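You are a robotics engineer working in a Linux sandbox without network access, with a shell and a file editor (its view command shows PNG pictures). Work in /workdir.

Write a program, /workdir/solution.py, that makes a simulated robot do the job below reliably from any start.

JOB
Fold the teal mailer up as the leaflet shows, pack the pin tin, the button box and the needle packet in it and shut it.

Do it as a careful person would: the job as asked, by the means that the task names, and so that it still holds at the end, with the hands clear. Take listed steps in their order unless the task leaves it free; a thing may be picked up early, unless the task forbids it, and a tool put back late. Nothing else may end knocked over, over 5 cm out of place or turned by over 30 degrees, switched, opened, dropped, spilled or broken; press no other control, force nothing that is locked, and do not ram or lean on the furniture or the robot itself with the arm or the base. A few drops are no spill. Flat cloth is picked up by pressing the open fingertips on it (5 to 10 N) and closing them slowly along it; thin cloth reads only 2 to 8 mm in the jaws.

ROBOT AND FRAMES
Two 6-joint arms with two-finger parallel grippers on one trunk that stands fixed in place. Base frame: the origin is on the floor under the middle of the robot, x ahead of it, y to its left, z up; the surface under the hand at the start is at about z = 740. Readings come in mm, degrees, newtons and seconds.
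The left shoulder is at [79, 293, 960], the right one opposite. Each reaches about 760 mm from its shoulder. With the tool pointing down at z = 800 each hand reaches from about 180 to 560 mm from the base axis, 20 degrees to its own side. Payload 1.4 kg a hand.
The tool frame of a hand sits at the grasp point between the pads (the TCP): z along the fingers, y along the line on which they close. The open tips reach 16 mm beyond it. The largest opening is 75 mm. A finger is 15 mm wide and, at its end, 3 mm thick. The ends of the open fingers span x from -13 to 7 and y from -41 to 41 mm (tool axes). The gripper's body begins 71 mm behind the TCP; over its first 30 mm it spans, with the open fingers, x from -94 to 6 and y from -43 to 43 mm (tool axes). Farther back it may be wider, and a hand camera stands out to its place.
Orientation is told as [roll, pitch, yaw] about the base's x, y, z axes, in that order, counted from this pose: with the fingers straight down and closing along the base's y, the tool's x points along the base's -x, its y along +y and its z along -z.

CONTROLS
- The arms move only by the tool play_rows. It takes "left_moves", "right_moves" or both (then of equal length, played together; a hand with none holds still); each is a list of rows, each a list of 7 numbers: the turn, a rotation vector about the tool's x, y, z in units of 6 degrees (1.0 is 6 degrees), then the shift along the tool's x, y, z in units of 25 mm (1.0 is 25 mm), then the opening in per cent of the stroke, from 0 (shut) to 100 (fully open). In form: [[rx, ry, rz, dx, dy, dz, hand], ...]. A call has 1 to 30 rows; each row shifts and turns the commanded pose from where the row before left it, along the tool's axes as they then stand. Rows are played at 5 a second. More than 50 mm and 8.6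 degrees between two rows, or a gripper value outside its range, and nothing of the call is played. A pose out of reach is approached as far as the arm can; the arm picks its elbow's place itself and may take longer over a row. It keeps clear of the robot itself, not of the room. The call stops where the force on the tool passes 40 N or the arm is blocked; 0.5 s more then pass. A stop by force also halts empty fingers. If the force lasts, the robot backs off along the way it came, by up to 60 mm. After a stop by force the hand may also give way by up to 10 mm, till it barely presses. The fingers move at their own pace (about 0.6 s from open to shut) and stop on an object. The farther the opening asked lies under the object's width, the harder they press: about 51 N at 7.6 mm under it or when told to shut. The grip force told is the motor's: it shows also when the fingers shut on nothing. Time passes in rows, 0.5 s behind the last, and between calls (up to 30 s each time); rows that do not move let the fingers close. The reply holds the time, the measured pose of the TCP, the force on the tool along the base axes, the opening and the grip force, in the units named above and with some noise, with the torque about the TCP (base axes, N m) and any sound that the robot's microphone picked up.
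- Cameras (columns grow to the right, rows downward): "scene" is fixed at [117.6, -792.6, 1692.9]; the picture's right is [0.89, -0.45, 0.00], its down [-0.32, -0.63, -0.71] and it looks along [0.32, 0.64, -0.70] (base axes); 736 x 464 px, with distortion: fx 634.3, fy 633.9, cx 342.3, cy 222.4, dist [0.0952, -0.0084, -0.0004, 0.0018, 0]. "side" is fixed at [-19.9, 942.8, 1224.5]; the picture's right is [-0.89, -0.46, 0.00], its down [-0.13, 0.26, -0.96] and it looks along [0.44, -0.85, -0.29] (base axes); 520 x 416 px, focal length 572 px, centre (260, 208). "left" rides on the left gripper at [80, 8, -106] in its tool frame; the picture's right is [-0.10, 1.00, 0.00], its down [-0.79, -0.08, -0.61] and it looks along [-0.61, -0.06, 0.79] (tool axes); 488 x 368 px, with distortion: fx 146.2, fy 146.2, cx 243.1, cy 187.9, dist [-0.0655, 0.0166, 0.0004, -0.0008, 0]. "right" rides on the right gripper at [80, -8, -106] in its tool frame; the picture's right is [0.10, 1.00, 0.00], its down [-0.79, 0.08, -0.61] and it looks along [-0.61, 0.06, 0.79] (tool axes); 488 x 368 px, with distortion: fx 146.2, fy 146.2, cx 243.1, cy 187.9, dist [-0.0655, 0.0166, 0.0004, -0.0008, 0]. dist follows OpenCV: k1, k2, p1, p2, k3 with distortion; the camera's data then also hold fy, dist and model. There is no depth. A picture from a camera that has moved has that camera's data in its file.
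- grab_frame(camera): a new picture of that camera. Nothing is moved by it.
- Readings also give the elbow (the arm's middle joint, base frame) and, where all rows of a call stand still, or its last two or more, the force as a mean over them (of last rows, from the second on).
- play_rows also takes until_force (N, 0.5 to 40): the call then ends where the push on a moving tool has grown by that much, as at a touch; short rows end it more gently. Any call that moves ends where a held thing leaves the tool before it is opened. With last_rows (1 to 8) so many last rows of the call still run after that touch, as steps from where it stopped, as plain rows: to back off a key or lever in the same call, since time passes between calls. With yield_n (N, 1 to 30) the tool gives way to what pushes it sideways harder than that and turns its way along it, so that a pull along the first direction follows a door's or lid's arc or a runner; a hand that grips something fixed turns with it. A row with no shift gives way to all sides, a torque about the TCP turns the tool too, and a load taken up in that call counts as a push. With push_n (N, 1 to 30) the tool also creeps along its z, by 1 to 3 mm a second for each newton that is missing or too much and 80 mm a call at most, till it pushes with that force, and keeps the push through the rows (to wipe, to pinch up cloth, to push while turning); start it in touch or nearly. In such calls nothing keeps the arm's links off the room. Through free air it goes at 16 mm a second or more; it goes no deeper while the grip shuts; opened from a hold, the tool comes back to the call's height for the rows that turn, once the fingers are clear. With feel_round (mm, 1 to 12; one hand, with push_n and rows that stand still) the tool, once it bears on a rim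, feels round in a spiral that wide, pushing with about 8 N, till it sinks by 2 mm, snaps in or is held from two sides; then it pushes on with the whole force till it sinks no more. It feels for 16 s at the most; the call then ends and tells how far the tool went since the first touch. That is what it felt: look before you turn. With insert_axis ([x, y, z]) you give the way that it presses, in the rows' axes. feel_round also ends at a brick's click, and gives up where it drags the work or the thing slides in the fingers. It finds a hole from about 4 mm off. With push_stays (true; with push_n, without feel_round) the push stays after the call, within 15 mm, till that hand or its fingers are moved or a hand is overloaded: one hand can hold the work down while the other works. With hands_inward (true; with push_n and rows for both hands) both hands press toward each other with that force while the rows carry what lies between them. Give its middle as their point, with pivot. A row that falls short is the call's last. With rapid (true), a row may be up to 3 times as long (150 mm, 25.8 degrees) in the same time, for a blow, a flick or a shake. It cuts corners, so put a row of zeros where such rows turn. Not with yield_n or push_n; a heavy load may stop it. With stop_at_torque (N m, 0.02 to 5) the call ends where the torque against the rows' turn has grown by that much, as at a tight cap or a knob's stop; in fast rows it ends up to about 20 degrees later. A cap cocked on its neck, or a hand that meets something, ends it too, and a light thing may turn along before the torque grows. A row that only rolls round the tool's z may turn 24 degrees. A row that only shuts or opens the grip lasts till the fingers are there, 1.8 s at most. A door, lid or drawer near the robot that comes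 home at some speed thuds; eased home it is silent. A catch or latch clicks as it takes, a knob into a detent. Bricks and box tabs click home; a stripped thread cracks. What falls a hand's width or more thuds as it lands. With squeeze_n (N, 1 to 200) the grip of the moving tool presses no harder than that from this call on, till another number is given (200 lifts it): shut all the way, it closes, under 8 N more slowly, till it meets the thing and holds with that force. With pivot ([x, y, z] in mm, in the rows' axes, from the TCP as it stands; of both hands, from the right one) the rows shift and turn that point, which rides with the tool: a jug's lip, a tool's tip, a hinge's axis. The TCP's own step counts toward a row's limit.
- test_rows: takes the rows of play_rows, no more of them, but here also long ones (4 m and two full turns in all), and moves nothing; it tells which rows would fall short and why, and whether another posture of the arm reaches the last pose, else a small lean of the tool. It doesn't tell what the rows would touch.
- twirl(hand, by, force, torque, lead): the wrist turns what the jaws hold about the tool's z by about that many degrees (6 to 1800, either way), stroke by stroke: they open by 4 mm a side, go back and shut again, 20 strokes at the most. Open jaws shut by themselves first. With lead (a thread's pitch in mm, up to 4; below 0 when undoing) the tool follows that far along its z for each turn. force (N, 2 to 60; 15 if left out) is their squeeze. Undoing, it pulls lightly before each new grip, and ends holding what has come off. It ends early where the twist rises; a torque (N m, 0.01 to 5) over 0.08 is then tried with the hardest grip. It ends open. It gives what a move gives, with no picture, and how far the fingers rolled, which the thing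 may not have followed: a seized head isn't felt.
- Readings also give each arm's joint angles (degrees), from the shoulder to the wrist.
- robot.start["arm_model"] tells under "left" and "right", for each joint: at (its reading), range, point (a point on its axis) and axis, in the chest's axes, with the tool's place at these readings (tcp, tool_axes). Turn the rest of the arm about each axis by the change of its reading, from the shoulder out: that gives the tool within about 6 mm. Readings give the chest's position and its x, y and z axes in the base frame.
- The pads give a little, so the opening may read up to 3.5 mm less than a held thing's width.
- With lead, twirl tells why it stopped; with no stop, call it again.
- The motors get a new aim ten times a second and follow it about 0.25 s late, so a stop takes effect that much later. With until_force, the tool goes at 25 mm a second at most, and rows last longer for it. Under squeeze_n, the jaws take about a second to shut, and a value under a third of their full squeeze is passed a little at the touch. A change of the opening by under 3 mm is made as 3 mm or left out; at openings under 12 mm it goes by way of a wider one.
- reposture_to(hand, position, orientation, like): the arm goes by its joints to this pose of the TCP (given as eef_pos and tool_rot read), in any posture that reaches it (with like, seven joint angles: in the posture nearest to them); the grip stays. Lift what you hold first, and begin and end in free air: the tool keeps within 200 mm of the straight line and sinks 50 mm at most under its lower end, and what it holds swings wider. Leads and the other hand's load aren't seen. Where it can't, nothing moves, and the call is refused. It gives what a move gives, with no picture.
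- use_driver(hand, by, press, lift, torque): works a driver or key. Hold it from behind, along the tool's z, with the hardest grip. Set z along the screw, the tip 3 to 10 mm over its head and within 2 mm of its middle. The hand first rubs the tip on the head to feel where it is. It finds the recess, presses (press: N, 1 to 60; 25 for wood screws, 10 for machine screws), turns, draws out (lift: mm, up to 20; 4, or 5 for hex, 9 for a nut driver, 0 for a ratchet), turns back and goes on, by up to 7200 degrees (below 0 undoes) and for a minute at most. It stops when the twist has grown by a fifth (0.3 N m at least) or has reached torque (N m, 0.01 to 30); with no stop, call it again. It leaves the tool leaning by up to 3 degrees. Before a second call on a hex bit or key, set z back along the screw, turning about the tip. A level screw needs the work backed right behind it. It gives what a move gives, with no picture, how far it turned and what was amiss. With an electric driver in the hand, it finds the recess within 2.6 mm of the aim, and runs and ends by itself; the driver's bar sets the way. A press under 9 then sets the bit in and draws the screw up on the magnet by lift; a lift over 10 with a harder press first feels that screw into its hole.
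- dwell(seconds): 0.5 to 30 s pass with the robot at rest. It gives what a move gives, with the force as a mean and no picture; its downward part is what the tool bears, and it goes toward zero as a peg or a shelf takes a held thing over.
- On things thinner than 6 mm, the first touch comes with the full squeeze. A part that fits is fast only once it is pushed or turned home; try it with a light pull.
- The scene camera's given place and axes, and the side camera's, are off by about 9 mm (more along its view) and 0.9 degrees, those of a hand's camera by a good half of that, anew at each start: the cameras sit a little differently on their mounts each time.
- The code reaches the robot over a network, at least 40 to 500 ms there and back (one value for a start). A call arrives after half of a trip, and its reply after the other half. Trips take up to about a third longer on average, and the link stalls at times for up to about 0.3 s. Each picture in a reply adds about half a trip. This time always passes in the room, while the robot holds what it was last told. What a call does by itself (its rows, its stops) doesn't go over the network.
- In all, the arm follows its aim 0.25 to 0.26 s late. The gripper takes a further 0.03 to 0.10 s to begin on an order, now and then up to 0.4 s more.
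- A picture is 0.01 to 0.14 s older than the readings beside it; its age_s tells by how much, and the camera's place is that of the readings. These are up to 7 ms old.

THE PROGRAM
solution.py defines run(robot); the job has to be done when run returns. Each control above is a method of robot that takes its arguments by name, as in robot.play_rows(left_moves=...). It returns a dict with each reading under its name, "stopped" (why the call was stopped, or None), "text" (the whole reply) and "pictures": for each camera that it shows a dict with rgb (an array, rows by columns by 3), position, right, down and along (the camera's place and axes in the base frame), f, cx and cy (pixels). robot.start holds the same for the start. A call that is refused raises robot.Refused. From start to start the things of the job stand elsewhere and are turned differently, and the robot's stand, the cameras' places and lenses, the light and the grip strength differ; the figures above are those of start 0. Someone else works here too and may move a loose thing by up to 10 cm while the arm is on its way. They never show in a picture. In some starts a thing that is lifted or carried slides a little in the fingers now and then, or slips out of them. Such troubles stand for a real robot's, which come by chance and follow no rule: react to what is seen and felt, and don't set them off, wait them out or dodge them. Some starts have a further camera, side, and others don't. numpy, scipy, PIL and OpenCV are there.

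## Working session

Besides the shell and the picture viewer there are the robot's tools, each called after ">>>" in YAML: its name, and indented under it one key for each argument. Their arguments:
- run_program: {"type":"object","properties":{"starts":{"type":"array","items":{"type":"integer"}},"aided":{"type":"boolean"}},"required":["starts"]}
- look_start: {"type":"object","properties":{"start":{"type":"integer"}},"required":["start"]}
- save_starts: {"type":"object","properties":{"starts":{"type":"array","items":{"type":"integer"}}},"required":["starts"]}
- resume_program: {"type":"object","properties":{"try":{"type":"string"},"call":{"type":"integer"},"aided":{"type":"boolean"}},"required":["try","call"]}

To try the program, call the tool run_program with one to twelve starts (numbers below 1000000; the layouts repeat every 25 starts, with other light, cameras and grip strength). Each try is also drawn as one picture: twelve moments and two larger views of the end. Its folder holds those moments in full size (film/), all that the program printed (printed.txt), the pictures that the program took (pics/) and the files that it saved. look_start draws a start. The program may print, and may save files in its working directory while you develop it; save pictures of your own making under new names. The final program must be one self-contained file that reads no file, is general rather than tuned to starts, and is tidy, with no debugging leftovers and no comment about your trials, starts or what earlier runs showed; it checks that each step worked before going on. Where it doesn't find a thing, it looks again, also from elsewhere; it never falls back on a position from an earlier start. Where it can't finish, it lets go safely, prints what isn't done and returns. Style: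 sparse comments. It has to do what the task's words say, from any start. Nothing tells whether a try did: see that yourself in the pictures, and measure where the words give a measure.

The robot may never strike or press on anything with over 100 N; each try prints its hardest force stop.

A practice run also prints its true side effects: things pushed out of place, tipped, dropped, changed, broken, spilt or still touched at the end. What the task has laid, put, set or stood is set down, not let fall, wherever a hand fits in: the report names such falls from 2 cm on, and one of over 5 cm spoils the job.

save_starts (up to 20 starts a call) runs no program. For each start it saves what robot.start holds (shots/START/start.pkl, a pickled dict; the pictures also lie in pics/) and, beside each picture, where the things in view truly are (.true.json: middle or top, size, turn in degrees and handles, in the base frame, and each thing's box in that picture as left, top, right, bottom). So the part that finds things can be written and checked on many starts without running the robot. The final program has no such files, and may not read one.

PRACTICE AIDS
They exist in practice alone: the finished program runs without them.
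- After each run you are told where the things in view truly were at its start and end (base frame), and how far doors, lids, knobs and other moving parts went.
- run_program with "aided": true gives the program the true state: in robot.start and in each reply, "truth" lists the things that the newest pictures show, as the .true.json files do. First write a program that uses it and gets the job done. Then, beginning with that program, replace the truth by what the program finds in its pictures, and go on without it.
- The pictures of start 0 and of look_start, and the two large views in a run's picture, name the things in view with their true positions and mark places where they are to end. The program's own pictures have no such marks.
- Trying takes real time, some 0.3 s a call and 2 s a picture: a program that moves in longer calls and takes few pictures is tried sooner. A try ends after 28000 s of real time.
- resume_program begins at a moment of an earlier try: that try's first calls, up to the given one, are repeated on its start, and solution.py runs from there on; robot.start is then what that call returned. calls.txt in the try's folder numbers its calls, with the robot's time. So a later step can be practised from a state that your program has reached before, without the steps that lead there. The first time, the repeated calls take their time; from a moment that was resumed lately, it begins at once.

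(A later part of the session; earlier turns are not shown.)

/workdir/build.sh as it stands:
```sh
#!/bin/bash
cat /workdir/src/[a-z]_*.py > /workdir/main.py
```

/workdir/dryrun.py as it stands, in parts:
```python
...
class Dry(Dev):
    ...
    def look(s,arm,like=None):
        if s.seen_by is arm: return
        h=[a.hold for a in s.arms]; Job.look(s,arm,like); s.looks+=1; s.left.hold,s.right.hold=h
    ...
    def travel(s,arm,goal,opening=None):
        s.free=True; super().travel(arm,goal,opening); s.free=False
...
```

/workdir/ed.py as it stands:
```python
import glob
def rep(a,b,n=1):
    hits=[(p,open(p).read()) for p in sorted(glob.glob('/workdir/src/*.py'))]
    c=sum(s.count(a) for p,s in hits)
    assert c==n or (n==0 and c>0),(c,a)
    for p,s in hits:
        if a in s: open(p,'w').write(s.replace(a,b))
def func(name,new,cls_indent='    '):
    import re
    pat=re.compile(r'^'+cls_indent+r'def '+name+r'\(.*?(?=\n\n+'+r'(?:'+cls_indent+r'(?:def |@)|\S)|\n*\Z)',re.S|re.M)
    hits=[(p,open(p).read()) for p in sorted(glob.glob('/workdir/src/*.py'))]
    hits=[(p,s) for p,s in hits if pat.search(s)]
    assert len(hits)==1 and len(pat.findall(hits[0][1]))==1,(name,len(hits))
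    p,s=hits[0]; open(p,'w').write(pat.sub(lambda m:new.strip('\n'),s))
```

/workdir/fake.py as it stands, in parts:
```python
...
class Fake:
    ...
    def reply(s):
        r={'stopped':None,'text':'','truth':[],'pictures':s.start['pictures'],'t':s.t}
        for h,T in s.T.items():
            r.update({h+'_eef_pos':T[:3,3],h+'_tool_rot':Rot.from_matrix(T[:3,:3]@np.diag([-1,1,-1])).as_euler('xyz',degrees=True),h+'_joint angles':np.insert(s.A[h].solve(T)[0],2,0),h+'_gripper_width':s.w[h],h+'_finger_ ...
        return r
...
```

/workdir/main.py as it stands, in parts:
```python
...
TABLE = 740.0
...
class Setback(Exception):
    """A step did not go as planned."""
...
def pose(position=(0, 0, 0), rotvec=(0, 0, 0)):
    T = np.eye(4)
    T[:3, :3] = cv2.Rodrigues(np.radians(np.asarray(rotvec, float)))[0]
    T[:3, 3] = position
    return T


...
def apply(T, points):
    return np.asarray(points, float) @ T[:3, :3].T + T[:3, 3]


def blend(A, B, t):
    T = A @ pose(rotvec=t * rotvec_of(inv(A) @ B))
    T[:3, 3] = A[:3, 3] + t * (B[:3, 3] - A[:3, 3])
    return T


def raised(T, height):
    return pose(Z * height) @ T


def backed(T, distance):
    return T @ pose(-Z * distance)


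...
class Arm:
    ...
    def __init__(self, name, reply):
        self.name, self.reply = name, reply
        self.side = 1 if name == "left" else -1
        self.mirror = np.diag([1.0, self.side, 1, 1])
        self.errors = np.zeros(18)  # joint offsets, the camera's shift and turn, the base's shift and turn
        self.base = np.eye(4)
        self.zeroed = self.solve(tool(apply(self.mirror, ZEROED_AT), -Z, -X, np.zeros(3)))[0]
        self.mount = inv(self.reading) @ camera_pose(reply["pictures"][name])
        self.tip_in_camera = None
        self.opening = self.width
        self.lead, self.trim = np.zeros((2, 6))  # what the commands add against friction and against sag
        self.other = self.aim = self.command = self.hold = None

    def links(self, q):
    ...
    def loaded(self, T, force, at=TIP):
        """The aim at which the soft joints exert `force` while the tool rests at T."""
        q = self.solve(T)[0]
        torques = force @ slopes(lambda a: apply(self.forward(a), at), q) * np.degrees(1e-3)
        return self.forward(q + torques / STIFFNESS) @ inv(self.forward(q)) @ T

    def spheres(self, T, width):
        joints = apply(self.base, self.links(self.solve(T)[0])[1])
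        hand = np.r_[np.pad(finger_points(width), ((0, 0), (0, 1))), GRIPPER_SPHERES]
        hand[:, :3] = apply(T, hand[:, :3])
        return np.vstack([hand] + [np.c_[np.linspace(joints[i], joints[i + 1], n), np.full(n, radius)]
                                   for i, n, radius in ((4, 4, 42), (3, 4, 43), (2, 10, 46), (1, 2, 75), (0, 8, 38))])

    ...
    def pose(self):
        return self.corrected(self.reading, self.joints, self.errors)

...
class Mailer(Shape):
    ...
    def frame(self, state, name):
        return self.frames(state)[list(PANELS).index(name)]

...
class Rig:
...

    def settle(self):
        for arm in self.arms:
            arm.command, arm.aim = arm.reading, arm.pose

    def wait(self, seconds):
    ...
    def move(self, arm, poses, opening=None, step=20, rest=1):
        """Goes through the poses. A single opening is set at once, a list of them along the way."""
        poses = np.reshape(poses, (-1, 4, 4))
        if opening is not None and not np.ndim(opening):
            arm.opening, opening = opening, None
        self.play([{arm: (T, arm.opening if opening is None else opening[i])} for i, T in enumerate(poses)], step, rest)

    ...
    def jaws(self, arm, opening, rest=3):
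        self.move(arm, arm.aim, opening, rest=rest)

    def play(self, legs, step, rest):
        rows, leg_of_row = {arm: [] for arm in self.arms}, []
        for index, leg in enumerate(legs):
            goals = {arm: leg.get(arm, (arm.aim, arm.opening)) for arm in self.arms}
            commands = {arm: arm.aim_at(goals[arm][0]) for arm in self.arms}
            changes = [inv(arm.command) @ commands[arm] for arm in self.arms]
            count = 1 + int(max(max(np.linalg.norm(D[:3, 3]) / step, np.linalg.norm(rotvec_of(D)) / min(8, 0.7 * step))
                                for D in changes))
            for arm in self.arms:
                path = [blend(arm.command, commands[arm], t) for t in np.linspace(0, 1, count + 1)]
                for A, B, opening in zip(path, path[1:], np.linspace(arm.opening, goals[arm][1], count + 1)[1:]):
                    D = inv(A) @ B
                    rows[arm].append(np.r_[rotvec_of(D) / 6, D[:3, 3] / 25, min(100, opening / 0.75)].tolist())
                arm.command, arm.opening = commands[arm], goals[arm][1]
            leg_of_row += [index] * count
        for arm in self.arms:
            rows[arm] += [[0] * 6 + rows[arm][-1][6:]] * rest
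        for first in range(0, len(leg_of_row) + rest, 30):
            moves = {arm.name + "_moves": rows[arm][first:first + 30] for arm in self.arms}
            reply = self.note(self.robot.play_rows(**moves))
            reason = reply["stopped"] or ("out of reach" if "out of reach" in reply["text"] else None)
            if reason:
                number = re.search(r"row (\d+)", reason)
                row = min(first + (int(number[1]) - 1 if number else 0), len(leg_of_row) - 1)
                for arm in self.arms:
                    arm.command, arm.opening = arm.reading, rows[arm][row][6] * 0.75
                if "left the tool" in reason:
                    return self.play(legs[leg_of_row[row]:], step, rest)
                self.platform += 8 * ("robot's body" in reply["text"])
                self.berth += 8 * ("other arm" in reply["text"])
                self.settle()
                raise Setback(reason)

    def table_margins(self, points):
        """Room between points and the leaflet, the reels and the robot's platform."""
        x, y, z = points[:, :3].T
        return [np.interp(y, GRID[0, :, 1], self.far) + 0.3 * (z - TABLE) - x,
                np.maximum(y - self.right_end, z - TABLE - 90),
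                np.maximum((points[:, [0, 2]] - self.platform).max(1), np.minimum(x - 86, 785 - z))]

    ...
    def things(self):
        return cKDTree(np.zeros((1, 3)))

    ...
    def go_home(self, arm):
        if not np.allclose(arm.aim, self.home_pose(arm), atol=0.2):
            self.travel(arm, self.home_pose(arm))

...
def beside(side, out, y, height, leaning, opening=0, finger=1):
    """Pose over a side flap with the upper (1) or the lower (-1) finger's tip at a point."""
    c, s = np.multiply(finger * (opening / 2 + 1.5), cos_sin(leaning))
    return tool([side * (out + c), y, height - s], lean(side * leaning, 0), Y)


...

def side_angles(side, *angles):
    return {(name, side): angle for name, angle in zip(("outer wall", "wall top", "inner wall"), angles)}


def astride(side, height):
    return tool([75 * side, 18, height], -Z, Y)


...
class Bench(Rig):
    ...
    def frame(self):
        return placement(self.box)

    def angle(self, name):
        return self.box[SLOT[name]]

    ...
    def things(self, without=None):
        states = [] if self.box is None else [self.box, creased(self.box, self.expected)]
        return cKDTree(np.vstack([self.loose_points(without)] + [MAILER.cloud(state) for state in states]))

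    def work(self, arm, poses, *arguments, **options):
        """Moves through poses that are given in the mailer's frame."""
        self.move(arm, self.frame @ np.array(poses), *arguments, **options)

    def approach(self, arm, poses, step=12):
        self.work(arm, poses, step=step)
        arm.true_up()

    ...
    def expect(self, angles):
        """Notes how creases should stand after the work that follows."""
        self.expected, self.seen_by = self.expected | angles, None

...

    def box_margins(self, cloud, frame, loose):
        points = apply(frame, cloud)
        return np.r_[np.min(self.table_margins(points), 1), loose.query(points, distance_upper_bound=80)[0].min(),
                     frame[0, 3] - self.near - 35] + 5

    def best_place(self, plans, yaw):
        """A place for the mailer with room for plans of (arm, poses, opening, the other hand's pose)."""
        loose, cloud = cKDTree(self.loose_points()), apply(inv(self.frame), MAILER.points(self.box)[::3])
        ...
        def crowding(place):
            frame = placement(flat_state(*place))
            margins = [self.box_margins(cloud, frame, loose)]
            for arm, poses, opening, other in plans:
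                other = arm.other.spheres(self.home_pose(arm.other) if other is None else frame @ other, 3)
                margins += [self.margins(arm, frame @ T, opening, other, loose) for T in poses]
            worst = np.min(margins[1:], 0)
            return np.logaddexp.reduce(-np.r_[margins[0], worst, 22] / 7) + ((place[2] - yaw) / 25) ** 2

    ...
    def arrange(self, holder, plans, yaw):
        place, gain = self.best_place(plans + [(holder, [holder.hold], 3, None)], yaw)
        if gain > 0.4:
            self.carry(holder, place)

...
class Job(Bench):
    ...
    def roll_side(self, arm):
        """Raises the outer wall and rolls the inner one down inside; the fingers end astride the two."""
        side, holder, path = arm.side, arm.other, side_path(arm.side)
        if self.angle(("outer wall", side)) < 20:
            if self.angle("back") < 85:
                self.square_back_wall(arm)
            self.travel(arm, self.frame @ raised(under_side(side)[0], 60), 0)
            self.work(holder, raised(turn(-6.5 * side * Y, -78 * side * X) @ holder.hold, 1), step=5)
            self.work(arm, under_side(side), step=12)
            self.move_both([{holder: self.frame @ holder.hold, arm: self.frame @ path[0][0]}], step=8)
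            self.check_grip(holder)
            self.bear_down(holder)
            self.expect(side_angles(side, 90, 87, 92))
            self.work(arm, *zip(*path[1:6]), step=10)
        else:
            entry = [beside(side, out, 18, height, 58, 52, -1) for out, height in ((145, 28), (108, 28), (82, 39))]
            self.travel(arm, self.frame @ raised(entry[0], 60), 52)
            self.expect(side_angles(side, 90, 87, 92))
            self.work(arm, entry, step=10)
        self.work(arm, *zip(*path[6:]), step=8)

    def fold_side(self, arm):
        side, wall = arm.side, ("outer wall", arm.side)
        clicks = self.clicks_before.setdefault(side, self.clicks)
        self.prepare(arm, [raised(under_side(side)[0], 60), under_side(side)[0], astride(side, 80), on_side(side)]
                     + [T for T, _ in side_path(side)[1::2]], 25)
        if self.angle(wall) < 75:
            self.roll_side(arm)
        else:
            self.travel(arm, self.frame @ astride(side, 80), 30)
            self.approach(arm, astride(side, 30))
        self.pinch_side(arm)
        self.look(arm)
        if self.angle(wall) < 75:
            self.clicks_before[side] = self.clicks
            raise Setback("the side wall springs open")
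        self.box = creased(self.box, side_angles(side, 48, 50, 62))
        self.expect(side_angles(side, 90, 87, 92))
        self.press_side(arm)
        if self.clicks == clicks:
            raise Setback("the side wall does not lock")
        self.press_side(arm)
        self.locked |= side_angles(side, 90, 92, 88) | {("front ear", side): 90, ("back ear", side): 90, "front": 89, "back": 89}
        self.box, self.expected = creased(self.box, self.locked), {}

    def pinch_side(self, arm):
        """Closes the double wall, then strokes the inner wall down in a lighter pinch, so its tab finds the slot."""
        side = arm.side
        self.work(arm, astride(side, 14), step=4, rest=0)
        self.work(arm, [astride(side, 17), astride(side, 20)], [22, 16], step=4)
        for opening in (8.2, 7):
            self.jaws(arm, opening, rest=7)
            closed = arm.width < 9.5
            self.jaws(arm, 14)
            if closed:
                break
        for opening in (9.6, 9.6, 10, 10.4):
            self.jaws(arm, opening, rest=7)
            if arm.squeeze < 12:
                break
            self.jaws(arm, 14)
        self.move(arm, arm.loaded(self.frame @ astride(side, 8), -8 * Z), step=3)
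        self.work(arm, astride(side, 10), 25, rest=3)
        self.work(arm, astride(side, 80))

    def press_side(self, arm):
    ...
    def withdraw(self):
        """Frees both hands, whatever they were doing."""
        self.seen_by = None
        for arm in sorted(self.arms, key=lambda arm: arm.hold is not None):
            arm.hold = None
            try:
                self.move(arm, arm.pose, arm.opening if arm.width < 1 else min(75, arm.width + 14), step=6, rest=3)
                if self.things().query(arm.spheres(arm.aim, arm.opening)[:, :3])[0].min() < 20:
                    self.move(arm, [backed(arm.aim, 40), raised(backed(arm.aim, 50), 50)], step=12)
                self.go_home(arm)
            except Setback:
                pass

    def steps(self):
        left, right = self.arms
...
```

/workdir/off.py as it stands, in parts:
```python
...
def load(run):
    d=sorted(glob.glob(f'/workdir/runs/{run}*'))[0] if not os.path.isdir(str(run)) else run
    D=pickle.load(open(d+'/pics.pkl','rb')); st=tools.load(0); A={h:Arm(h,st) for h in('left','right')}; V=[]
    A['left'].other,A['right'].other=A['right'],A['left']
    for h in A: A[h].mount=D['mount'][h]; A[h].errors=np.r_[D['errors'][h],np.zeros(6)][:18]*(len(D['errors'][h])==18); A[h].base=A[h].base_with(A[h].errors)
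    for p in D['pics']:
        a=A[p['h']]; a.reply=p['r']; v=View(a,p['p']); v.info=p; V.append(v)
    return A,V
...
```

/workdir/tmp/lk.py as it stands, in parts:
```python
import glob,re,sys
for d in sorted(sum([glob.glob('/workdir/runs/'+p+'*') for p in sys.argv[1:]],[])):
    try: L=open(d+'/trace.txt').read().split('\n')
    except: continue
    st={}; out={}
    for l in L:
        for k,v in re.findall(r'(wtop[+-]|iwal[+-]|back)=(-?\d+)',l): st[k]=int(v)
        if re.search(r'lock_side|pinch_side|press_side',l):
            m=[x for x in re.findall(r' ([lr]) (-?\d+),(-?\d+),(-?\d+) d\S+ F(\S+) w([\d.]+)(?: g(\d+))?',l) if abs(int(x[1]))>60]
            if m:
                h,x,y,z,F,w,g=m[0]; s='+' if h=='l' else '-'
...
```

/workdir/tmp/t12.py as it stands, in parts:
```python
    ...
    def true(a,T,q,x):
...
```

```bash
cd /workdir && cat src/c_shapes.py | sed -n '60,157p'; cat > tmp/lay.py <<'E'
import json,glob
for n in range(25):
    r={}
    for f in glob.glob(f'/workdir/shots/{n}/pics/*.true.json'):
        d=json.load(open(f)); d=d if isinstance(d,list) else d.get('things',d)
        for t in d:
            if t['name']=='reel holder': r['h']=[round(v) for v in t['centre'][:2]]
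            if t['name']=='ribbon reel': r.setdefault('r',set()).add(tuple(round(v) for v in t['centre'][:2]))
    print(n,r.get('h'),min(r['r']) if 'r' in r else None,end=' | ')
E
python3 tmp/lay.py; grep -h "survey" runs/0[67]*/log.txt | awk -F'|' '{print $4}' | sort | uniq -c
```

```text
    def likeness(self, state, view):
        evidence = view.evidence[self.colour]
        return cv2.sumElems(cv2.bitwise_and(evidence, evidence, mask=view.render(self, state)[0]))[0]


class Mailer(Shape):
    MAP_ORIGIN = 250

    def __init__(self):
        faces, self.map = [], np.full((2 * self.MAP_ORIGIN,) * 2, 255, np.uint8)
        for part, (*_, outline) in enumerate(PANELS.values()):
            corners = np.pad(outline[::int(np.sign(cv2.contourArea(outline.astype(np.float32), True)))], ((0, 0), (0, 1)))
            faces += [(part, corners + Z * CARD / 2), (part, corners[::-1] - Z * CARD / 2)]
            cv2.fillPoly(self.map, [np.round(outline[:, ::-1] + self.MAP_ORIGIN).astype(np.int32)], part)
        super().__init__("teal", faces)
        self.filling = [np.pad(8.0 * np.argwhere(self.map[::8, ::8] == part) - self.MAP_ORIGIN, ((0, 0), (0, 1)))
                        for part in range(len(PANELS))]
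        along = (self.local[self.next] - self.local)[:, :3]
        on_flap = np.isin(self.part, [SLOT[name] - 5 for name in FLAPS]) & (self.local[:, 1] != PANELS["tuck"][1][1])
        self.cut = np.flatnonzero(on_flap & (self.local[:, 2] > 0) & (abs(along[:, 0]) > abs(along[:, 1])))
        self.cut_middles = np.c_[self.local[self.cut, :2] + along[self.cut, :2] / 2, np.tile([0, 1], (len(self.cut), 1))]
        self.cut_areas = np.cross(along[self.cut], Z) * CARD

    def likeness(self, state, view):
        """Also counts the flaps' cut edges, whose brown flutes stand out where teal lies behind teal."""
        frames, eye = np.array(self.frames(state)), view.camera[:3, 3]
        points = np.einsum("nij,nj->ni", frames[self.part[self.cut], :3], self.cut_middles)
        areas = np.einsum("nij,nj->ni", frames[self.part[self.cut], :3, :3], self.cut_areas)
        sizes = (areas * (eye - points)).sum(1).clip(0) * view.lens["f"] ** 2 / np.linalg.norm(eye - points, axis=1) ** 3
        local = np.array([apply(inv(frame), np.r_[points, [eye]]) for frame in frames])
        rays = local[:, -1:] - local[:, :-1]
        share = -local[:, :-1, 2:] / (rays[..., 2:] + 1e-9)
        i, j = np.moveaxis((local[:, :-1] + share * rays + self.MAP_ORIGIN)[..., :2].clip(0, len(self.map) - 1).astype(int), -1, 0)
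        hidden = ((self.map[i, j] == np.arange(len(frames))[:, None]) & (abs(share[..., 0] - 0.51) < 0.49)).any(0)
        return super().likeness(state, view) + 5 * (sizes * ~hidden) @ sample(view.flutes, view.project(points)[None])[0]

    def frames(self, state):
        frames = {"floor": placement(state)}
        for name, slot in SLOT.items():
            parent, point, axis, _ = PANELS[name]
            frames[name] = frames[parent] @ turn(axis * state[slot], point)
        return list(frames.values())

    def bounded(self, state):
        return np.r_[state[:6], state[6:].clip(*CREASE_RANGES)]

    def frame(self, state, name):
        return self.frames(state)[list(PANELS).index(name)]

    def cloud(self, state):
        return np.vstack([self.points(state)] + [apply(*pair) for pair in zip(self.frames(state), self.filling)])


class Item(Shape):
    HEIGHT = 16.0

    def __init__(self, name, colour, length, width, place):
        self.name, self.length, self.width, self.place = name, length, width, place
        top = np.array([[1, 1, 1], [-1, 1, 1], [-1, -1, 1], [1, -1, 1]]) * [length, width, self.HEIGHT] / 2
        foot = top * [1, 1, -1]
        sides = [np.array([top[i - 1], foot[i - 1], foot[i], top[i]]) for i in range(4)]
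        super().__init__(colour, [(0, corners) for corners in [top] + sides])
        self.state = None


def finger_shape(width):
    faces = []
    for side in (1, -1):
        edge = [[6.3, side * (width / 2 + out), z] for out, z in ((0, 12.4), (1.5, 12.4), (6.3, -15), (15, -36), (0, -36))]
        pad = [[x, side * width / 2, z] for x, z in ((6.3, 12.4), (6.3, -36), (-41.6, -36), (-18.4, 0.5), (-7, 12.4))]
        faces += [(0, np.array(edge[::-side])), (0, np.array(pad[::-side]))]
    return Shape("dark", faces)


def placement(state):
    return pose(state[:3], [state[4], state[5], 0]) @ turn(Z * state[3])


def state_of(T):
    yaw = np.degrees(np.arctan2(T[1, 0] - T[0, 1], T[0, 0] + T[1, 1]))
    return np.r_[T[:3, 3], yaw, rotvec_of(T @ turn(-Z * yaw))[:2]]


def flat_state(x, y, yaw):
    return np.r_[x, y, TABLE + CARD / 2, yaw, np.zeros(2 + len(SLOT))]


def creased(state, angles):
    state = state.copy()
    state[[SLOT[name] for name in angles]] = list(angles.values())
    return state


MAILER = Mailer()
FLAT = np.zeros(6 + len(SLOT))


0 None None | 1 None None | 2 None None | 3 None None | 4 None None | 5 None None | 6 None None | 7 None None | 8 None None | 9 None None | 10 None None | 11 None None | 12 None None | 13 None None | 14 None None | 15 None None | 16 None None | 17 None None | 18 None None | 19 None None | 20 None None | 21 None None | 22 None None | 23 None None | 24 None None |       1  150,684,230,-448 
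      1  150,702,230,-464 
      1  150,772,234,-452 
      1  150,786,278,-404 
      1  154,734,230,-456 
      1  154,790,230,-460 
      1  198,822,182,-508 
      1  198,834,178,-504 
      1  202,722,230,-460 
      1  202,814,230,-460 
      1  202,836,182,-504 
      1  202,838,230,-460 
      1  250,808,234,-456 
      1  250,814,234,-448 
      1  250,886,130,-572 
      1  250,890,182,-500 
      1  250,890,182,-512 
      1  250,890,234,-452 
      1  254,772,230,-452 
      1  298,910,282,-404 
      1  298,914,282,-404 
      1  298,918,238,-456 
      1  298,926,238,-460 
      1  298,926,278,-404 
      1  298,934,178,-504 
      1  298,950,282,-400 
      1  302,930,178,-504 
      1  302,934,230,-452 
      1  302,938,178,-504 
      1  302,938,234,-452 
      1  346,806,334,-352 
      1  346,812,334,-348 
      1  350,896,186,-508 
```

```bash
cd /workdir && awk '$1>=284 && $1<=372' runs/078_start49/trace.txt | cut -c1-190
```

```text
284 travel:816 l 20,57,205 d-4,-2,2 F1,1,-1 w0.0
286 travel:816 l 75,32,109 d0,0,-3 F2,2,-1 w25.9
287 square_back_wall:1608 l 77,33,30 d2,1,-2 F1,-0,1 w25.9
288 grip_card:1286 l 77,32,30 d2,1,-1 F-0,2,2 w2.7 r -25,-49,31 d8,-2,9 F-0,1,8 w2.4 bear+=88
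289 square_back_wall:1610 l 79,27,28 d4,-0,-1 F-0,2,1 w2.4 back=85 box3,-0,-2,0
290 square_back_wall:1611 l 77,28,29 d2,1,-0 F-1,-1,0 w22.4
291 square_back_wall:1608 l 74,29,29 d-1,1,0 F-2,-1,-1 w22.4
292 grip_card:1286 l 78,28,29 d3,0,-1 F-3,-0,2 w2.7 r -25,-48,31 d9,-1,9 F1,-2,8 w2.4
293 square_back_wall:1610 l 79,24,26 d4,1,1 F0,4,4 w2.4 back=93
294 square_back_wall:1611 l 77,23,26 d2,-0,0 F2,2,1 w21.6 g0 back=88
295 square_back_wall:1612 l 76,29,109 d1,2,-1 F-2,-3,0 w21.6 g0
296 travel:816 l -22,15,202 d0,-3,-1 F1,3,-1 w21.6 g0
298 travel:816 l 212,-16,68 d1,-1,3 F0,-1,-1 w0.0 r -26,-50,31 d9,-1,9 F0,-0,10 w2.4
299 roll_side:1622 l 210,-16,67 d-1,-1,2 F-0,0,0 w0.0 r -31,-49,41 d-1,1,-1 F1,2,0 w2.4 owal-=4 wtop-=1 box-3,0,0,6
300 roll_side:1623 l 175,-14,8 d-2,1,3 F1,1,0 w0.0
301 roll_side:1624 l 172,-11,22 d-0,-1,2 F1,-2,-2 w0.0 r -24,-49,37 d3,1,2 F-1,-1,-0 w2.4 front=84 owal+=13 wtop+=7 iwal+=6 owal-=1 box-0,0,1,2
302 bear_down:1315 r -27,-47,31 d10,-1,9 F-2,0,12 w2.4 back=86 box-3,1,1,0
303 roll_side:1628 l 71,20,69 d-1,2,5 F3,2,2 w50.5 bear+=90 owal+=90 wtop+=14 iwal+=12
304 roll_side:1634 l 63,17,33 d-2,-1,7 F-1,-2,3 w28.1 wtop+=98 iwal+=41
305 pinch_side:1663 l 67,14,20 d-8,-4,6 F-5,-3,1 w28.1 iwal+=60
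306 pinch_side:1664 l 71,14,24 d-4,-4,4 F-0,0,0 w16.5 g1 r -25,-47,33 d12,-1,11 F-0,-0,1 w2.4 wtop+=72 iwal+=97 box-1,1,0,0
307 pinch_side:1664 l 72,14,25 d-3,-4,5 F-4,-3,0 w16.2 g1 r -27,-48,31 d9,-2,8 F0,1,11 w2.4 wtop+=73
308 pinch_side:1666 l 74,14,26 d-1,-4,6 F-1,-1,0 w8.6 g35 wtop+=68 iwal+=112
309 pinch_side:1668 l 72,14,26 d-3,-4,6 F1,0,-1 w13.8 g1 wtop+=70 iwal+=102
310 pinch_side:1672 l 73,15,26 d-2,-3,6 F-1,-0,0 w10.0 g2 iwal+=108
311 pinch_side:1676 l 74,15,8 d-4,-2,8 F2,2,7 w10.5 g4
312 pinch_side:1677 l 74,16,16 d-1,-2,6 F0,1,-1 w25.4
313 pinch_side:1678 l 74,15,84 d-1,-3,4 F-0,0,-1 w25.4
314 travel:816 l -36,19,229 d-1,2,5 F-2,-2,0 w25.4
316 travel:816 l 71,10,85 d-1,-2,3 F1,3,0 w0.0 r -24,-52,31 d9,-2,8 F1,-0,10 w2.4
317 press_side:1684 l 72,12,65 d-0,0,-1 F0,0,1 w0.0
318 press_side:1685 l 75,15,54 d-8,2,13 F1,0,22 w0.0 wtop+=71 iwal+=106
319 press_side:1686 l 72,12,83 d0,0,1 F-0,-0,-2 w0.0
320 withdraw:1847 l 72,12,84 d-0,0,1 F-0,-0,-0 w0.0 wtop+=70
321 withdraw:1849 l 73,12,174 d1,-0,-9 F-1,0,0 w0.0
322 withdraw:1847 l 75,14,169 d2,2,-5 F-3,-2,1 w0.0 r -34,-50,20 d-10,2,-11 F0,2,2 w16.5 g0 fear-=70
323 withdraw:1849 r -70,-55,106 d-7,-1,-7 F0,1,-0 w16.5 g0 fear-=74 box-4,-6,-1,0
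324 travel:816 r -241,57,167 d-4,2,4 F0,1,-1 w16.5 g0
325 travel:816 l 364,63,161 d0,0,-3 F1,-1,1 w0.0 r -243,56,164 d-6,1,1 F0,2,-1 w16.5 g0
326 travel:816 l 362,63,164 d-1,0,0 F-1,-2,0 w0.0 r -34,25,204 d1,1,-11 F1,0,-1 w16.5 g0
328 travel:816 l 362,80,164 d-1,0,0 F0,-1,-0 w0.0 r -37,-51,113 d-11,-2,-12 F0,1,-0 w29.4
329 take_wall:1304 r -40,-49,23 d-14,-1,-12 F1,1,1 w29.4
330 grip_card:1286 r -34,-49,26 d-8,-0,-9 F0,-1,-0 w2.2 fear-=48 box1,-1,1,1
331 bear_down:1315 r -37,-48,22 d-0,-3,-0 F-1,-2,13 w2.2 front=86
332 travel:816 l -2,29,225 d-2,2,1 F1,2,-2 w0.0 fear+=89 bear+=87 iwal+=63
334 travel:816 l 82,-36,133 d0,-0,-1 F2,4,0 w0.0 owal+=51 wtop+=53
336 travel:816 l 75,22,77 d-0,4,-3 F-2,-1,-0 w30.0 r -35,-48,22 d-0,-3,-0 F-1,-0,11 w2.2
337 fold_side:1645 l 92,25,34 d17,7,4 F6,1,11 w31.3 back=90 bear+=76 owal+=18 wtop+=84 iwal+=50
338 pinch_side:1663 l 93,26,19 d18,8,5 F5,-3,18 w31.9 back=93 bear+=72 owal+=0 wtop+=125 iwal+=15
339 pinch_side:1664 l 91,25,21 d16,7,1 F7,2,8 w27.5 wtop+=163 iwal+=-28
340 pinch_side:1666
341 pinch_side:1668
342 pinch_side:1666
343 pinch_side:1668
344 pinch_side:1672
345 pinch_side:1675
346 pinch_side:1672
347 pinch_side:1675
348 pinch_side:1672
349 pinch_side:1675
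350 pinch_side:1672 box0,-2,0,0
351 pinch_side:1675
352 pinch_side:1676 l 93,27,14 d16,11,15 F4,-2,31 w27.0
353 pinch_side:1677 l 91,25,20 d16,7,10 F2,-4,16 w27.5
354 pinch_side:1678 l 70,17,62 d-5,-1,-18 F-1,-0,0 w24.0 r -34,-49,24 d1,-4,1 F-0,-1,1 w2.2 back=88 bear+=88 owal+=23 wtop+=114 iwal+=6
355 pinch_side:1678 l 66,16,81 d-9,-2,1 F2,3,-0 w24.0 lid=-40 wtop+=99
356 travel:816 l 67,9,79 d-5,-3,-3 F-2,-2,-0 w0.0
357 press_side:1684 l 69,11,64 d-3,-1,-2 F2,2,0 w0.0
358 press_side:1685 l 80,8,41 d-4,-5,-0 F-1,-1,2 w0.0 back=93 owal+=14
359 press_side:1686 l 71,10,83 d-1,-2,1 F0,-0,-1 w0.0
360 withdraw:1847 l 69,7,86 d-2,-3,4 F3,2,0 w0.0
361 withdraw:1849 l 71,9,164 d-0,-1,-19 F2,2,-1 w0.0 back=88
362 withdraw:1847 l 70,8,163 d-1,-1,-1 F1,3,-0 w0.0 r -33,-45,20 d0,3,-3 F0,1,2 w16.2 g0 fear-=66
363 withdraw:1849 r -71,-51,107 d-0,-0,-1 F-0,-1,-1 w16.2 g0 fear-=71 box-2,-2,-1,0
364 travel:816 r -231,56,166 d3,2,2 F-1,-1,0 w16.2 g0
365 travel:816 l 365,75,162 d-0,-2,-2 F-0,-1,0 w0.0 r -234,55,164 d-0,1,1 F0,-2,-0 w16.2 g0
366 travel:816 l 365,75,164 d-0,-1,1 F1,0,0 w0.0 r 20,-11,220 d2,-1,-0 F0,-1,-0 w16.2 g0
368 travel:816 l 364,82,164 d-0,-2,1 F0,2,1 w0.0 r -28,-49,123 d-2,-0,-2 F0,1,1 w30.0
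369 take_wall:1304 r -26,-47,34 d-0,1,-1 F1,0,1 w30.0
370 grip_card:1286 r -25,-47,33 d1,1,-2 F0,-1,0 w2.4
371 bear_down:1315 r -27,-46,31 d9,-2,8 F-1,1,10 w2.4 box-1,2,0,0
372 travel:816 l 15,26,238 d-3,1,2 F1,-0,-0 w0.0
```

```bash
cd /workdir && grep -rh "out of reach" runs/0[0-7]*/log.txt runs/0[0-3]*/printed.txt 2>/dev/null | cut -c1-330 | sed 's/qL.*//' | sed -E 's/[0-9.]+/N/g' | sort | uniq -c | sort -rn | head -12; sed -n '320,323p' runs/078_start49/calls.txt; awk '$1>=541 && $1<=550' runs/076_start43/trace.txt | cut -c1-170; for r in runs/075* runs/078*; do echo -n "$r: "; for c in $(grep "heard: click" $r/log.txt | awk '{print $1}'); do grep -E "^$c " $r/trace.txt | awk '{printf "%s ", $2}'; echo -n "; "; done; echo; done; python3 tmp/lk.py 078 | cut -c1-200
```

```text
     50   STOP None ['right hand out of reach, approached as far as the arm can: row N (row N: joint N at its end (N is at the shoulder); short by N mm and N degrees)']
     28   STOP None ['right hand out of reach, approached as far as the arm can: row N (row N: the arm would meet the other arm; short by N mm and N degrees)']
      7    STOP N ["left hand out of reach, approached as far as the arm can: row N (row N: the arm would meet the robot's body; short by N mm and N degrees)"] 
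      6 !! Could not fold the right front ear: out of reachN
      5   STOP None ['left hand out of reach, approached as far as the arm can: row N (row N: the arm would meet the other arm; short by N mm and N degrees)']
      4 mainNSetback: out of reach
      4   STOP None ['left hand out of reach, approached as far as the arm can: row N (row N: joint N at its end (N is at the shoulder); short by N mm and N degrees)']
      3   STOP None['right hand out of reach, approached as far as the arm can: row N (row N: joint N at its end (N is at the shoulder); short by N mm and N degrees)']
      3   STOP None ["right hand out of reach, approached as far as the arm can: row N (row N: the arm would meet the robot's body; short by N mm and N degrees)"]
      2    STOP ["right hand out of reach, approached as far as the arm can: row N (row N: the arm would meet the robot's body; short by N mm and N degrees)"] 
      2    STOP N ['right hand out of reach, approached as far as the arm can: row N (row N: joint N at its end (N is at the shoulder); short by N mm and N degrees)'] 
      2    STOP N ['left hand out of reach, approached as far as the arm can: row N (row N: the arm would meet the other arm; short by N mm and N degrees)'] 
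320 861.4 s play_rows
321 864.1 s play_rows
322 865.9 s play_rows
323 868.8 s play_rows
541 carry:1325 r 17,-54,34 d1,3,-1 F-3,2,2 w2.7 box1,-5,45,0
542 bear_down:1310 l 272,4,163 d-1,-1,-1 F1,1,0 w22.1 r -24,-41,32 d12,-4,10 F-1,1,12 w2.7
543 travel:811 l -22,56,196 d26,-31,-16 F2,0,-1 w22.1
544 withdraw:1838 l -25,55,198 d-3,-2,1 F-2,-1,-0 w36.1 r -23,-40,31 d0,0,-1 F-3,-2,17 w2.7
545 travel:811 l 275,3,165 d2,-2,1 F-0,-0,-1 w36.1
546 withdraw:1838 l 273,6,165 d-0,1,1 F1,1,0 w36.1 r -24,-36,22 d-1,5,-9 F1,-2,4 w16.4 g0 wtop-=95
547 withdraw:1840 r -65,-37,103 d-4,4,-10 F1,0,-1 w16.7 g0 wtop-=94 box-9,6,-2,0
548 travel:811 r -309,161,173 d-2,5,9 F-0,-1,0 w16.7 g0
549 travel:811 r -14,30,178 d-3,-3,-18 F-1,3,-1 w16.7 g0
runs/075_start40: pinch_side:1670 ; pinch_side:1670 ; 
runs/075_start41: pinch_side:1670 ; pinch_side:1670 ; 
runs/075_start42: pinch_side:1670 ; pinch_side:1670 ; 
runs/075_start43: pinch_side:1670 ; pinch_side:1670 ; 
runs/078_start25: pinch_side:1676 ; pinch_side:1676 ; 
runs/078_start44: pinch_side:1676 ; pinch_side:1676 ; 
runs/078_start45: pinch_side:1676 ; pinch_side:1676 ; 
runs/078_start47: pinch_side:1676 ; pinch_side:1676 ; 
runs/078_start48: pinch_side:1676 ; pinch_side:1676 ; 
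runs/078_start49: 
runs/078_start60: pinch_side:1676 ; pinch_side:1676 ; 
runs/078_start61: pinch_side:1676 ; pinch_side:1676 ; 
078_start25 + b88 z24w8.4g43F0:70/110 z25w13.6g0F-0:70/110 z24w9.3g2F0:73/107 z1w9.6g2F6:85/95 z53w0.0gF19:92/87 z53w0.0gF20:92/87
078_start25 - b88 z23w8.7g25F-1:71/109 z23w13.9g0F-0:71/106 z23w11.6g8F1:70/106 z23w13.3g0F1:72/101 z23w9.3g6F-1:70/110 z6w9.3g7F8:82/98 z52w0.0gF18:94/86
078_start44 + b87 z25w8.6g35F0:70/110 z23w13.8g0F-1:70/110 z25w9.6g2F-0:70/110 z1w9.5g1F5:85/95 z53w0.0gF20:93/87 z53w0.0gF19:93/87
078_start44 - b87 z20w8.9g18F1:70/110 z21w13.9g1F-1:70/105 z22w8.8g22F-3:70/110 z22w13.9g0F-1:70/105 z22w8.5g47F-2:70/110 z22w9.3g2F0:71/109 z4w9.3g2F3:85/95
078_start45 + b88 z24w9.1g11F0:70/110 z24w8.8g21F-1:69/111 z23w13.9g0F-1:71/105 z24w13.1g1F0:71/103 z23w13.1g0F1:71/105 z23w9.3g3F-1:71/110 z1w9.4g3F4:85/96
078_start45 - b88 z19w8.8g22F-0:69/111 z20w13.8g0F-1:71/105 z21w8.4g49F-2:71/110 z21w9.4g2F-1:72/109 z3w9.4g2F3:84/96 z54w0.0gF18:93/86 z54w0.0gF18:93/86
078_start47 + b87 z20w9.2g9F1:69/111 z18w8.9g22F2:69/111 z18w12.5g1F-1:70/108 z-0w9.6g0F9:84/97 z52w0.0gF20:94/86 z53w0.0gF21:94/86
078_start47 - b89 z23w8.6g36F0:70/110 z23w13.9g0F-2:70/105 z23w9.9g1F0:71/108 z11w9.6g1F-0:84/96 z3w9.6g0F2:86/94 z54w0.0gF18:92/87 z53w0.0gF19:92/87
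078_start48 + b84 z26w8.6g39F0:71/109 z28w13.8g1F-0:70/109 z27w9.6g2F-1:73/106 z6w9.6g2F2:84/96 z52w0.0gF18:92/87 z53w0.0gF16:92/87
078_start48 - b89 z21w8.3g52F-1:69/111 z23w13.5g0F-1:70/105 z23w9.6g2F-2:72/108 z4w9.6g2F4:85/95 z53w0.0gF14:92/87 z52w0.0gF19:94/87
078_start49 + b86 z26w8.6g35F0:68/112 z26w13.8g1F-1:70/102 z26w10.0g2F0:70/108 z8w10.5g4F7:70/108 z54w0.0gF22:71/106 z41w0.0gF2:99/6 z22w8.1g0F-0:136/29
078_start60 + b90 z23w8.6g43F-0:69/111 z24w13.8g1F-0:71/102 z22w9.9g1F0:74/106 z1w9.9g1F4:85/95 z53w0.0gF20:92/87 z53w0.0gF17:92/87
078_start60 - b88 z20w9.0g18F1:70/110 z22w9.3g2F-2:71/109 z21w9.3g2F-2:72/109 z1w9.3g2F4:85/95 z53w0.0gF20:94/85 z53w0.0gF21:94/85
078_start61 + b88 z25w9.2g7F-1:70/110 z27w9.5g3F-1:71/110 z6w9.5g4F5:84/96 z53w0.0gF19:92/88 z53w0.0gF16:92/88
078_start61 - b88 z19w8.8g20F0:69/111 z19w13.8g0F-1:71/106 z19w10.0g2F0:71/108 z1w10.0g1F3:84/96 z53w0.0gF18:93/87 z53w0.0gF16:93/87
```

```bash
cd /workdir && awk '$1>=110 && $1<=140' runs/078_start61/trace.txt | cut -c1-170; sed -n '/^\[4\]/,/^\[7\]/p' runs/078_start61/log.txt | cut -c1-150; for s in 25 44 45 47 48 49 60 61; do grep -o "F[0-9]*$" runs/078_start$s/log.txt | tr '\n' ' '; echo; done
```

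```text
110 travel:816 l 1,-29,-2 d0,16,21 F-1,-2,20 w0.0 r -5,252,52 d2,2,1 F-2,-2,-1 w0.0
111 fold_back_wall:1507 r -5,249,8 d2,-0,-1 F1,0,1 w0.0
112 fold_back_wall:1508 r -6,251,-2 d0,2,1 F2,0,10 w0.0
113 fold_back_wall:1510 r -6,240,1 d1,7,1 F0,2,-1 w0.0
114 fold_back_wall:1511 r -7,141,152 d-0,-1,2 F-2,0,-0 w0.0
115 fold_back_wall:1512 r -6,274,74 d1,2,-1 F1,-1,0 w0.0
116 travel:816 r 97,77,169 d2,1,0 F0,0,-1 w0.0
118 travel:816 l 1,-28,-2 d0,16,21 F1,-2,20 w0.0 r -9,252,52 d-2,2,0 F-1,-1,0 w0.0
119 fold_back_wall:1507 r -8,248,9 d-2,-1,-1 F-1,1,1 w0.0
120 fold_back_wall:1508 r -8,250,-2 d-1,1,1 F2,0,10 w0.0
121 fold_back_wall:1510 r -7,241,1 d-1,10,1 F-1,3,-1 w0.0
122 fold_back_wall:1511 r -9,142,149 d-2,0,0 F-0,2,-0 w0.0 back=28 lid=38 tuck=8
123 fold_back_wall:1512 l -0,-24,4 d-1,20,26 F1,0,1 w0.0 r -9,186,130 d-2,-87,54 F-2,1,-0 w0.0 back=6 lid=12 tuck=1
124 withdraw:1847 l -0,-25,1 d-0,-1,-2 F-1,-1,8 w0.0 r -12,186,132 d-3,1,2 F1,-1,1 w0.0
125 travel:816 r 16,377,164 d-2,2,1 F1,0,-1 w0.0
126 withdraw:1847 r 18,376,165 d-0,-0,2 F-1,0,-0 w0.0
127 withdraw:1849 l 0,-53,89 d2,-1,-5 F-4,0,-1 w0.0 box0,-2,0,0
128 travel:816 l 176,-204,163 d-3,-1,-1 F-3,1,0 w0.0
129 travel:816 l -10,-35,88 d1,-4,-4 F1,-0,1 w0.0
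131 travel:816 l 2,-26,66 d2,-1,-6 F1,-1,-0 w0.0 r 17,376,166 d-0,-0,2 F-1,-1,1 w0.0
132 pin_floor:1271 l -0,-27,5 d-0,-2,-4 F2,-1,0 w0.0
133 press_floor:1276 l 2,-24,1 d2,1,3 F-4,-4,12 w0.0
134 press_floor:1278 l 3,-27,-2 d1,14,21 F-0,-1,20 w0.0
135 travel:816 r 9,137,85 d-3,-0,0 F-1,1,-1 w0.0
137 fold_back_wall:1514 l 1,-30,9 d0,-2,-2 F-3,1,-1 w0.0 r 12,137,85 d1,-0,0 F-1,-0,-1 w0.0
138 travel:816 r 10,249,70 d0,-0,-1 F-0,1,1 w49.8
139 take_lid:1485 r -4,164,28 d3,-2,-1 F-0,0,0 w31.5
140 grip_card:1286 r -4,163,29 d3,-2,1 F1,1,1 w2.0 lid=24 box0,1,0,4
[4] lay the blank out t=150 call=64 F3
  blank 498,-169,163 err -1.0,-0.8,-0.3
  blank 454,-75,166 err -1.1,1.1,-0.6
  blank 448,-63,165 err -0.8,0.8,-0.2
[5] fold the back wall t=212 call=100 F16
  look l #20 449,-63,165 err -0.4,1.1,-0.3 mv 0
  look r #21 448,-66,164 err -1.1,-1.6,-0.5 mv 3
  look r #22 448,-65,165 err -0.0,0.4,-0.5 mv 1 back -1/0 lid 1
   STOP 123 ['stops so far: 1, the hardest at 40 N', 'stopped in row 6 (left hand): the force on the tool passed its limit at 40 N (the readings are f
!! Could not fold the back wall: stopped in row 6 (left hand): the force on the tool passed its limit at 40 N (the readings are from after the stop); 
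  look l #23 447,-64,164 err -0.7,-1.1,-0.6 mv 1 back 9/6 lid 9
  look r #24 445,-64,165 err -1.7,-0.0,-0.1 mv 2
  push lag -0.3
  look l #25 447,-65,165 err 0.5,1.8,0.4 mv 2 back 87/88 lid -34/-38
[6] fold the front wall t=354 call=156 F23
  look l #26 450,-70,165 err 0.1,0.2,0.3 mv 6 front 44 lid -40/-41
  push lag 0.7
  look l #27 449,-70,165 err 0.2,0.1,0.4 mv 1 front 83/85
[7] fold the right front ear t=436 call=187 F29
F1 F4 F0 F4 F3 F30 F22 F28 F11 F10 F13 F11 F20 F19 F3 F4 F3 F4 F14 F12 F12 
F2 F4 F3 F6 F5 F19 F23 F27 F12 F11 F11 F11 F20 F17 F2 F3 F2 F4 F12 F13 F12 
F1 F4 F0 F3 F2 F19 F23 F28 F14 F12 F12 F10 F21 F18 F2 F5 
F1 F3 F0 F5 F0 F15 F22 F30 F14 F13 F8 F11 F21 F19 F2 F3 F5 F10 F14 F18 F15 
F1 F5 F5 F9 F2 F16 F22 F26 F12 F12 F12 F11 F18 F19 F2 F3 F5 F3 F12 F13 F13 
F1 F4 F3 F6 F5 F20 F21 F30 F13 F11 F10 F11 
F1 F3 F3 F4 F6 F18 F23 F26 F15 F13 F12 F11 F20 F21 F2 F8 F5 F3 F14 F14 F12 
F1 F5 F4 F4 F3 F16 F23 F29 F17 F11 F13 F11 F19 F18 F4 F3 F4 F3 F12 F12 F12 
```

```bash
cd /workdir && python3 - <<'E'
from ed import *
# command tracking
func('settle','''def settle(self):
    for arm in self.arms:
        arm.aim = arm.pose
''') if False else None
rep('''            arm.command, arm.aim = arm.reading, arm.pose
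''','''            arm.aim = arm.pose
''')
rep('''        self.other = self.aim = self.command = self.hold = None
''','''        self.command = self.reading
        self.other = self.aim = self.hold = None
''')
rep('''        rows, leg_of_row = {arm: [] for arm in self.arms}, []
''','''        rows, reached, leg_of_row = {arm: [] for arm in self.arms}, {arm: [] for arm in self.arms}, []
''')
rep('''                arm.command, arm.opening = commands[arm], goals[arm][1]
''','''                    reached[arm].append((B, opening))
                arm.command, arm.opening = commands[arm], goals[arm][1]
''')
rep('''            reason = reply["stopped"] or ("out of reach" if "out of reach" in reply["text"] else None)
            if reason:
                number = re.search(r"row (\\d+)", reason)
                row = min(first + (int(number[1]) - 1 if number else 0), len(leg_of_row) - 1)
                for arm in self.arms:
                    arm.command, arm.opening = arm.reading, rows[arm][row][6] * 0.75
                if "left the tool" in reason:
                    return self.play(legs[leg_of_row[row]:], step, rest)
''','''            stop, short = reply["stopped"], re.findall(r"(\\w+) hand out of reach", reply["text"])
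            if stop or short:
                number = re.search(r"row (\\d+)", stop or "")
                row = min(first + (int(number[1]) if number else 30), len(leg_of_row)) - 1
                for arm in self.arms:
                    arm.command, arm.opening = reached[arm][row]
                    if stop or arm.name in short:
                        arm.command = arm.reading
                if stop and "left the tool" in stop:
                    return self.play(legs[leg_of_row[row]:], step, rest)
''')
rep('''                raise Setback(reason)
''','''                raise Setback(stop or "a pose is out of reach")
''')
# withdraw
rep('''            try:
                self.move(arm, arm.pose, arm.opening if arm.width < 1 else min(75, arm.width + 14), step=6, rest=3)
                if self.things().query(arm.spheres(arm.aim, arm.opening)[:, :3])[0].min() < 20:
                    self.move(arm, [backed(arm.aim, 40), raised(backed(arm.aim, 50), 50)], step=12)
                self.go_home(arm)
            except Setback:
                pass
''','''            with suppress(Setback, self.robot.Refused):
                self.move(arm, arm.pose, arm.opening if arm.width < 1 else min(75, arm.width + 14), step=6, rest=3)
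                for shift in (lambda T: backed(T, 40), lambda T: raised(backed(T, 10), 50)):
                    if self.things().query(arm.spheres(arm.aim, arm.opening)[:, :3])[0].min() < 25:
                        self.move(arm, shift(arm.aim), step=12)
            with suppress(Setback, self.robot.Refused):
                self.go_home(arm)
            if np.linalg.norm((arm.reading - arm.command)[:3, 3]) > 8:
                arm.command = arm.reading
''')
rep('''import re
''','''import re
from contextlib import suppress
''')
# side
rep('''        if self.angle(("outer wall", side)) < 20:
''','''        if self.angle(("outer wall", side)) < 15:
''')
rep('''            entry = [beside(side, out, 18, height, 58, 52, -1) for out, height in ((145, 28), (108, 28), (82, 39))]
            self.travel(arm, self.frame @ raised(entry[0], 60), 52)
            self.expect(side_angles(side, 90, 87, 92))
            self.work(arm, entry, step=10)
''','''            entry = side_entry(side)
            self.travel(arm, self.frame @ raised(entry[0][0], 60), entry[0][1])
            self.expect(side_angles(side, 90, 87, 92))
            self.work(arm, *zip(*entry), step=10)
''')
rep('''def side_angles(''','''def side_entry(side):
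    """The way in at a wall that has been rolled before: the lower finger raises it, however far it has sprung open."""
    return [(beside(side, out, y, height, 58, opening, -1), opening)
            for out, y, height, opening in ((185, -10, 12, 70), (112, 10, 14, 74), (82, 18, 39, 52))]


def side_angles(''')
rep('''        if self.angle(wall) < 75:
            self.roll_side(arm)
        else:
            self.travel(arm, self.frame @ astride(side, 80), 30)
            self.approach(arm, astride(side, 30))
        self.pinch_side(arm)
        self.look(arm)
''','''        if self.clicks == clicks:
            self.roll_side(arm)
            self.pinch_side(arm)
        self.look(arm)
''')
rep('''        side = arm.side
        self.work(arm, astride(side, 14), step=4, rest=0)
        self.work(arm, [astride(side, 17), astride(side, 20)], [22, 16], step=4)
        for opening in (8.2, 7):
            self.jaws(arm, opening, rest=7)
            closed = arm.width < 9.5
            self.jaws(arm, 14)
            if closed:
                break
        for opening in (9.6, 9.6, 10, 10.4):
            self.jaws(arm, opening, rest=7)
            if arm.squeeze < 12:
                break
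            self.jaws(arm, 14)
        self.move(arm, arm.loaded(self.frame @ astride(side, 8), -8 * Z), step=3)
        self.work(arm, astride(side, 10), 25, rest=3)
        self.work(arm, astride(side, 80))
''','''        side, clicks = arm.side, self.clicks
        self.work(arm, astride(side, 14), step=4, rest=0)
        for light in (9.6, 9.2, 9.6, 8.8):
            self.work(arm, [astride(side, 17), astride(side, 20)], [22, 16], step=4)
            lower = pose(Z * np.clip((arm.aim - arm.pose)[2, 3] + 2, -6, 0))
            self.move(arm, lower @ arm.aim, step=4, rest=0)
            for opening in (8.2, 7):
                self.jaws(arm, opening, rest=7)
                closed = arm.width < 9.5
                self.jaws(arm, 14)
                if closed:
                    break
            for slack in (0, 0, 0.4, 0.8):
                self.jaws(arm, light + slack, rest=7)
                if arm.squeeze < 12:
                    break
                self.jaws(arm, 14)
            self.move(arm, arm.loaded(lower @ self.frame @ astride(side, 8), -8 * Z), step=3)
            self.work(arm, astride(side, 10), 25, rest=3)
            if self.clicks > clicks:
                break
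        self.work(arm, astride(side, 80))
''')
# item margins
rep('''    def box_margins(self, cloud, frame, loose):
        points = apply(frame, cloud)
        return np.r_[np.min(self.table_margins(points), 1), loose.query(points, distance_upper_bound=80)[0].min(),
                     frame[0, 3] - self.near - 35] + 5

    def best_place(self, plans, yaw):
''','''    def box_margins(self, cloud, frame):
        """Room between the mailer and the table's bounds; it also has to stay to the right of the items."""
        points = apply(frame, cloud)
        x, y, _ = points[points[:, 2] < TABLE + 25].T
        outlines = [item.points(item.state).T for item in self.items if item.state is not None]
        return np.r_[np.min(self.table_margins(points), 1) + 5, frame[0, 3] - self.near - 30,
                     [np.max([ys.min() - y, xs.min() - x, x - xs.max()], 0).min() - 3 for xs, ys, _ in outlines]]

    def best_place(self, plans, yaw, stages=(1,)):
''')
rep('''            margins = [self.box_margins(cloud, frame, loose)]
''','''            margins = [np.min([self.box_margins(cloud, blend(self.frame, frame, t)) for t in stages], 0)]
''')
rep('''[(holder, [holder.hold], 3, None)], yaw)''','''[(holder, [holder.hold], 3, None)], yaw, (0.4, 0.7, 1))''')
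E
sed -i 's/^LAY={/LAY={20:(250,130),24:(150,230),/' dryrun.py; ./build.sh; (python3 dryrun.py 20 > tmp/dr1.txt 2>&1 & python3 dryrun.py 24 > tmp/dr2.txt 2>&1; wait); cut -c1-200 tmp/dr1.txt; grep -A1 -E "carry" tmp/dr2.txt | cut -c1-200
```

```text
== start 20
find the mailer                 6s cpu  0 looks0 
put the pin tin aside           0s cpu  0 looks0 
put the button box aside       18s cpu  0 looks0 l:things=4
put the needle packet aside    21s cpu  1 looks0 l:things=3
    blank at 470,-203,-172
    blank at 436,-90,171
    blank at 438,-87,174
lay the blank out              63s cpu 13 looks0 l:table=-4 r:table=5
fold the back wall             92s cpu  4 looks4 r~reel=-2[take_lid1498, travel821, -31,53,91,63,29,-33] l:table=-19 r~things=4 r:reel=-7[fold_back_wall1529, take_lid1499, -28,52,95,54,28,-28]
fold the front wall            76s cpu  5 looks2 l:things=1 r:table=-2
    carry left 438,-87,174 -> 432,-192,83
fold the right front ear       53s cpu  4 looks2 r:joint=9
fold the right back ear        34s cpu  2 looks1 
    carry left 432,-192,83 -> 425,-210,89
    carry right 425,-210,89 -> 431,-230,76
fold the left back ear         73s cpu  6 looks3 l:joint=-3[fold_ear1605, push1368, 39,85,23,65,58,109]
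    carry right 431,-230,76 -> 403,-177,93
fold the left front ear        45s cpu  3 looks2 l:things=-1[fold_ear1602, 31,54,87,4,50,-42]
    carry right 403,-177,93 -> 378,-159,92
roll and lock the left side   137s cpu  6 looks3 l:things=1
    carry left 378,-159,92 -> 395,-104,90
roll and lock the right side  137s cpu  6 looks3 
place the mailer for packing   10s cpu  1 looks0 
    room [5. 3. 2.]
pack the pin tin               31s cpu  1 looks1 
    room [4. 3. 2.]
pack the button box            46s cpu  1 looks1 l:things=10
    room [1. 1. 1.]
pack the needle packet         25s cpu  1 looks1 
    carry left 395,-104,90 -> 397,-106,120
fold the right wing            60s cpu  5 looks3 
    carry left 397,-106,120 -> 398,-104,90
    carry right 398,-104,90 -> 398,-104,60
fold the left wing             78s cpu  5 looks3 
    carry right 398,-104,60 -> 384,-96,106
fold the tuck                  44s cpu  4 looks2 l:other=9
shut the lid                   44s cpu  3 looks1 l:plat=9
total 1094.2000000000628
    carry left 340,9,176 -> 371,-97,91
fold the right front ear       80s cpu  5 looks3 l:plat=10
    carry left 371,-97,91 -> 395,-79,89
fold the right back ear        43s cpu  3 looks2 
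    carry right 395,-79,89 -> 426,-137,80
fold the left back ear         65s cpu  5 looks3 
    carry right 426,-137,80 -> 408,-165,90
fold the left front ear        44s cpu  3 looks2 
    carry right 408,-165,90 -> 389,-142,90
roll and lock the left side   135s cpu  6 looks3 
    carry left 389,-142,90 -> 385,-21,92
roll and lock the right side  138s cpu  6 looks3 
--
    carry left 385,-21,92 -> 390,-22,120
fold the right wing            56s cpu  4 looks3 
    carry left 390,-22,120 -> 392,-21,90
    carry right 392,-21,90 -> 394,-22,60
fold the left wing             75s cpu  4 looks3 
    carry right 394,-22,60 -> 382,-22,106
fold the tuck                  45s cpu  3 looks2 l:other=7
```

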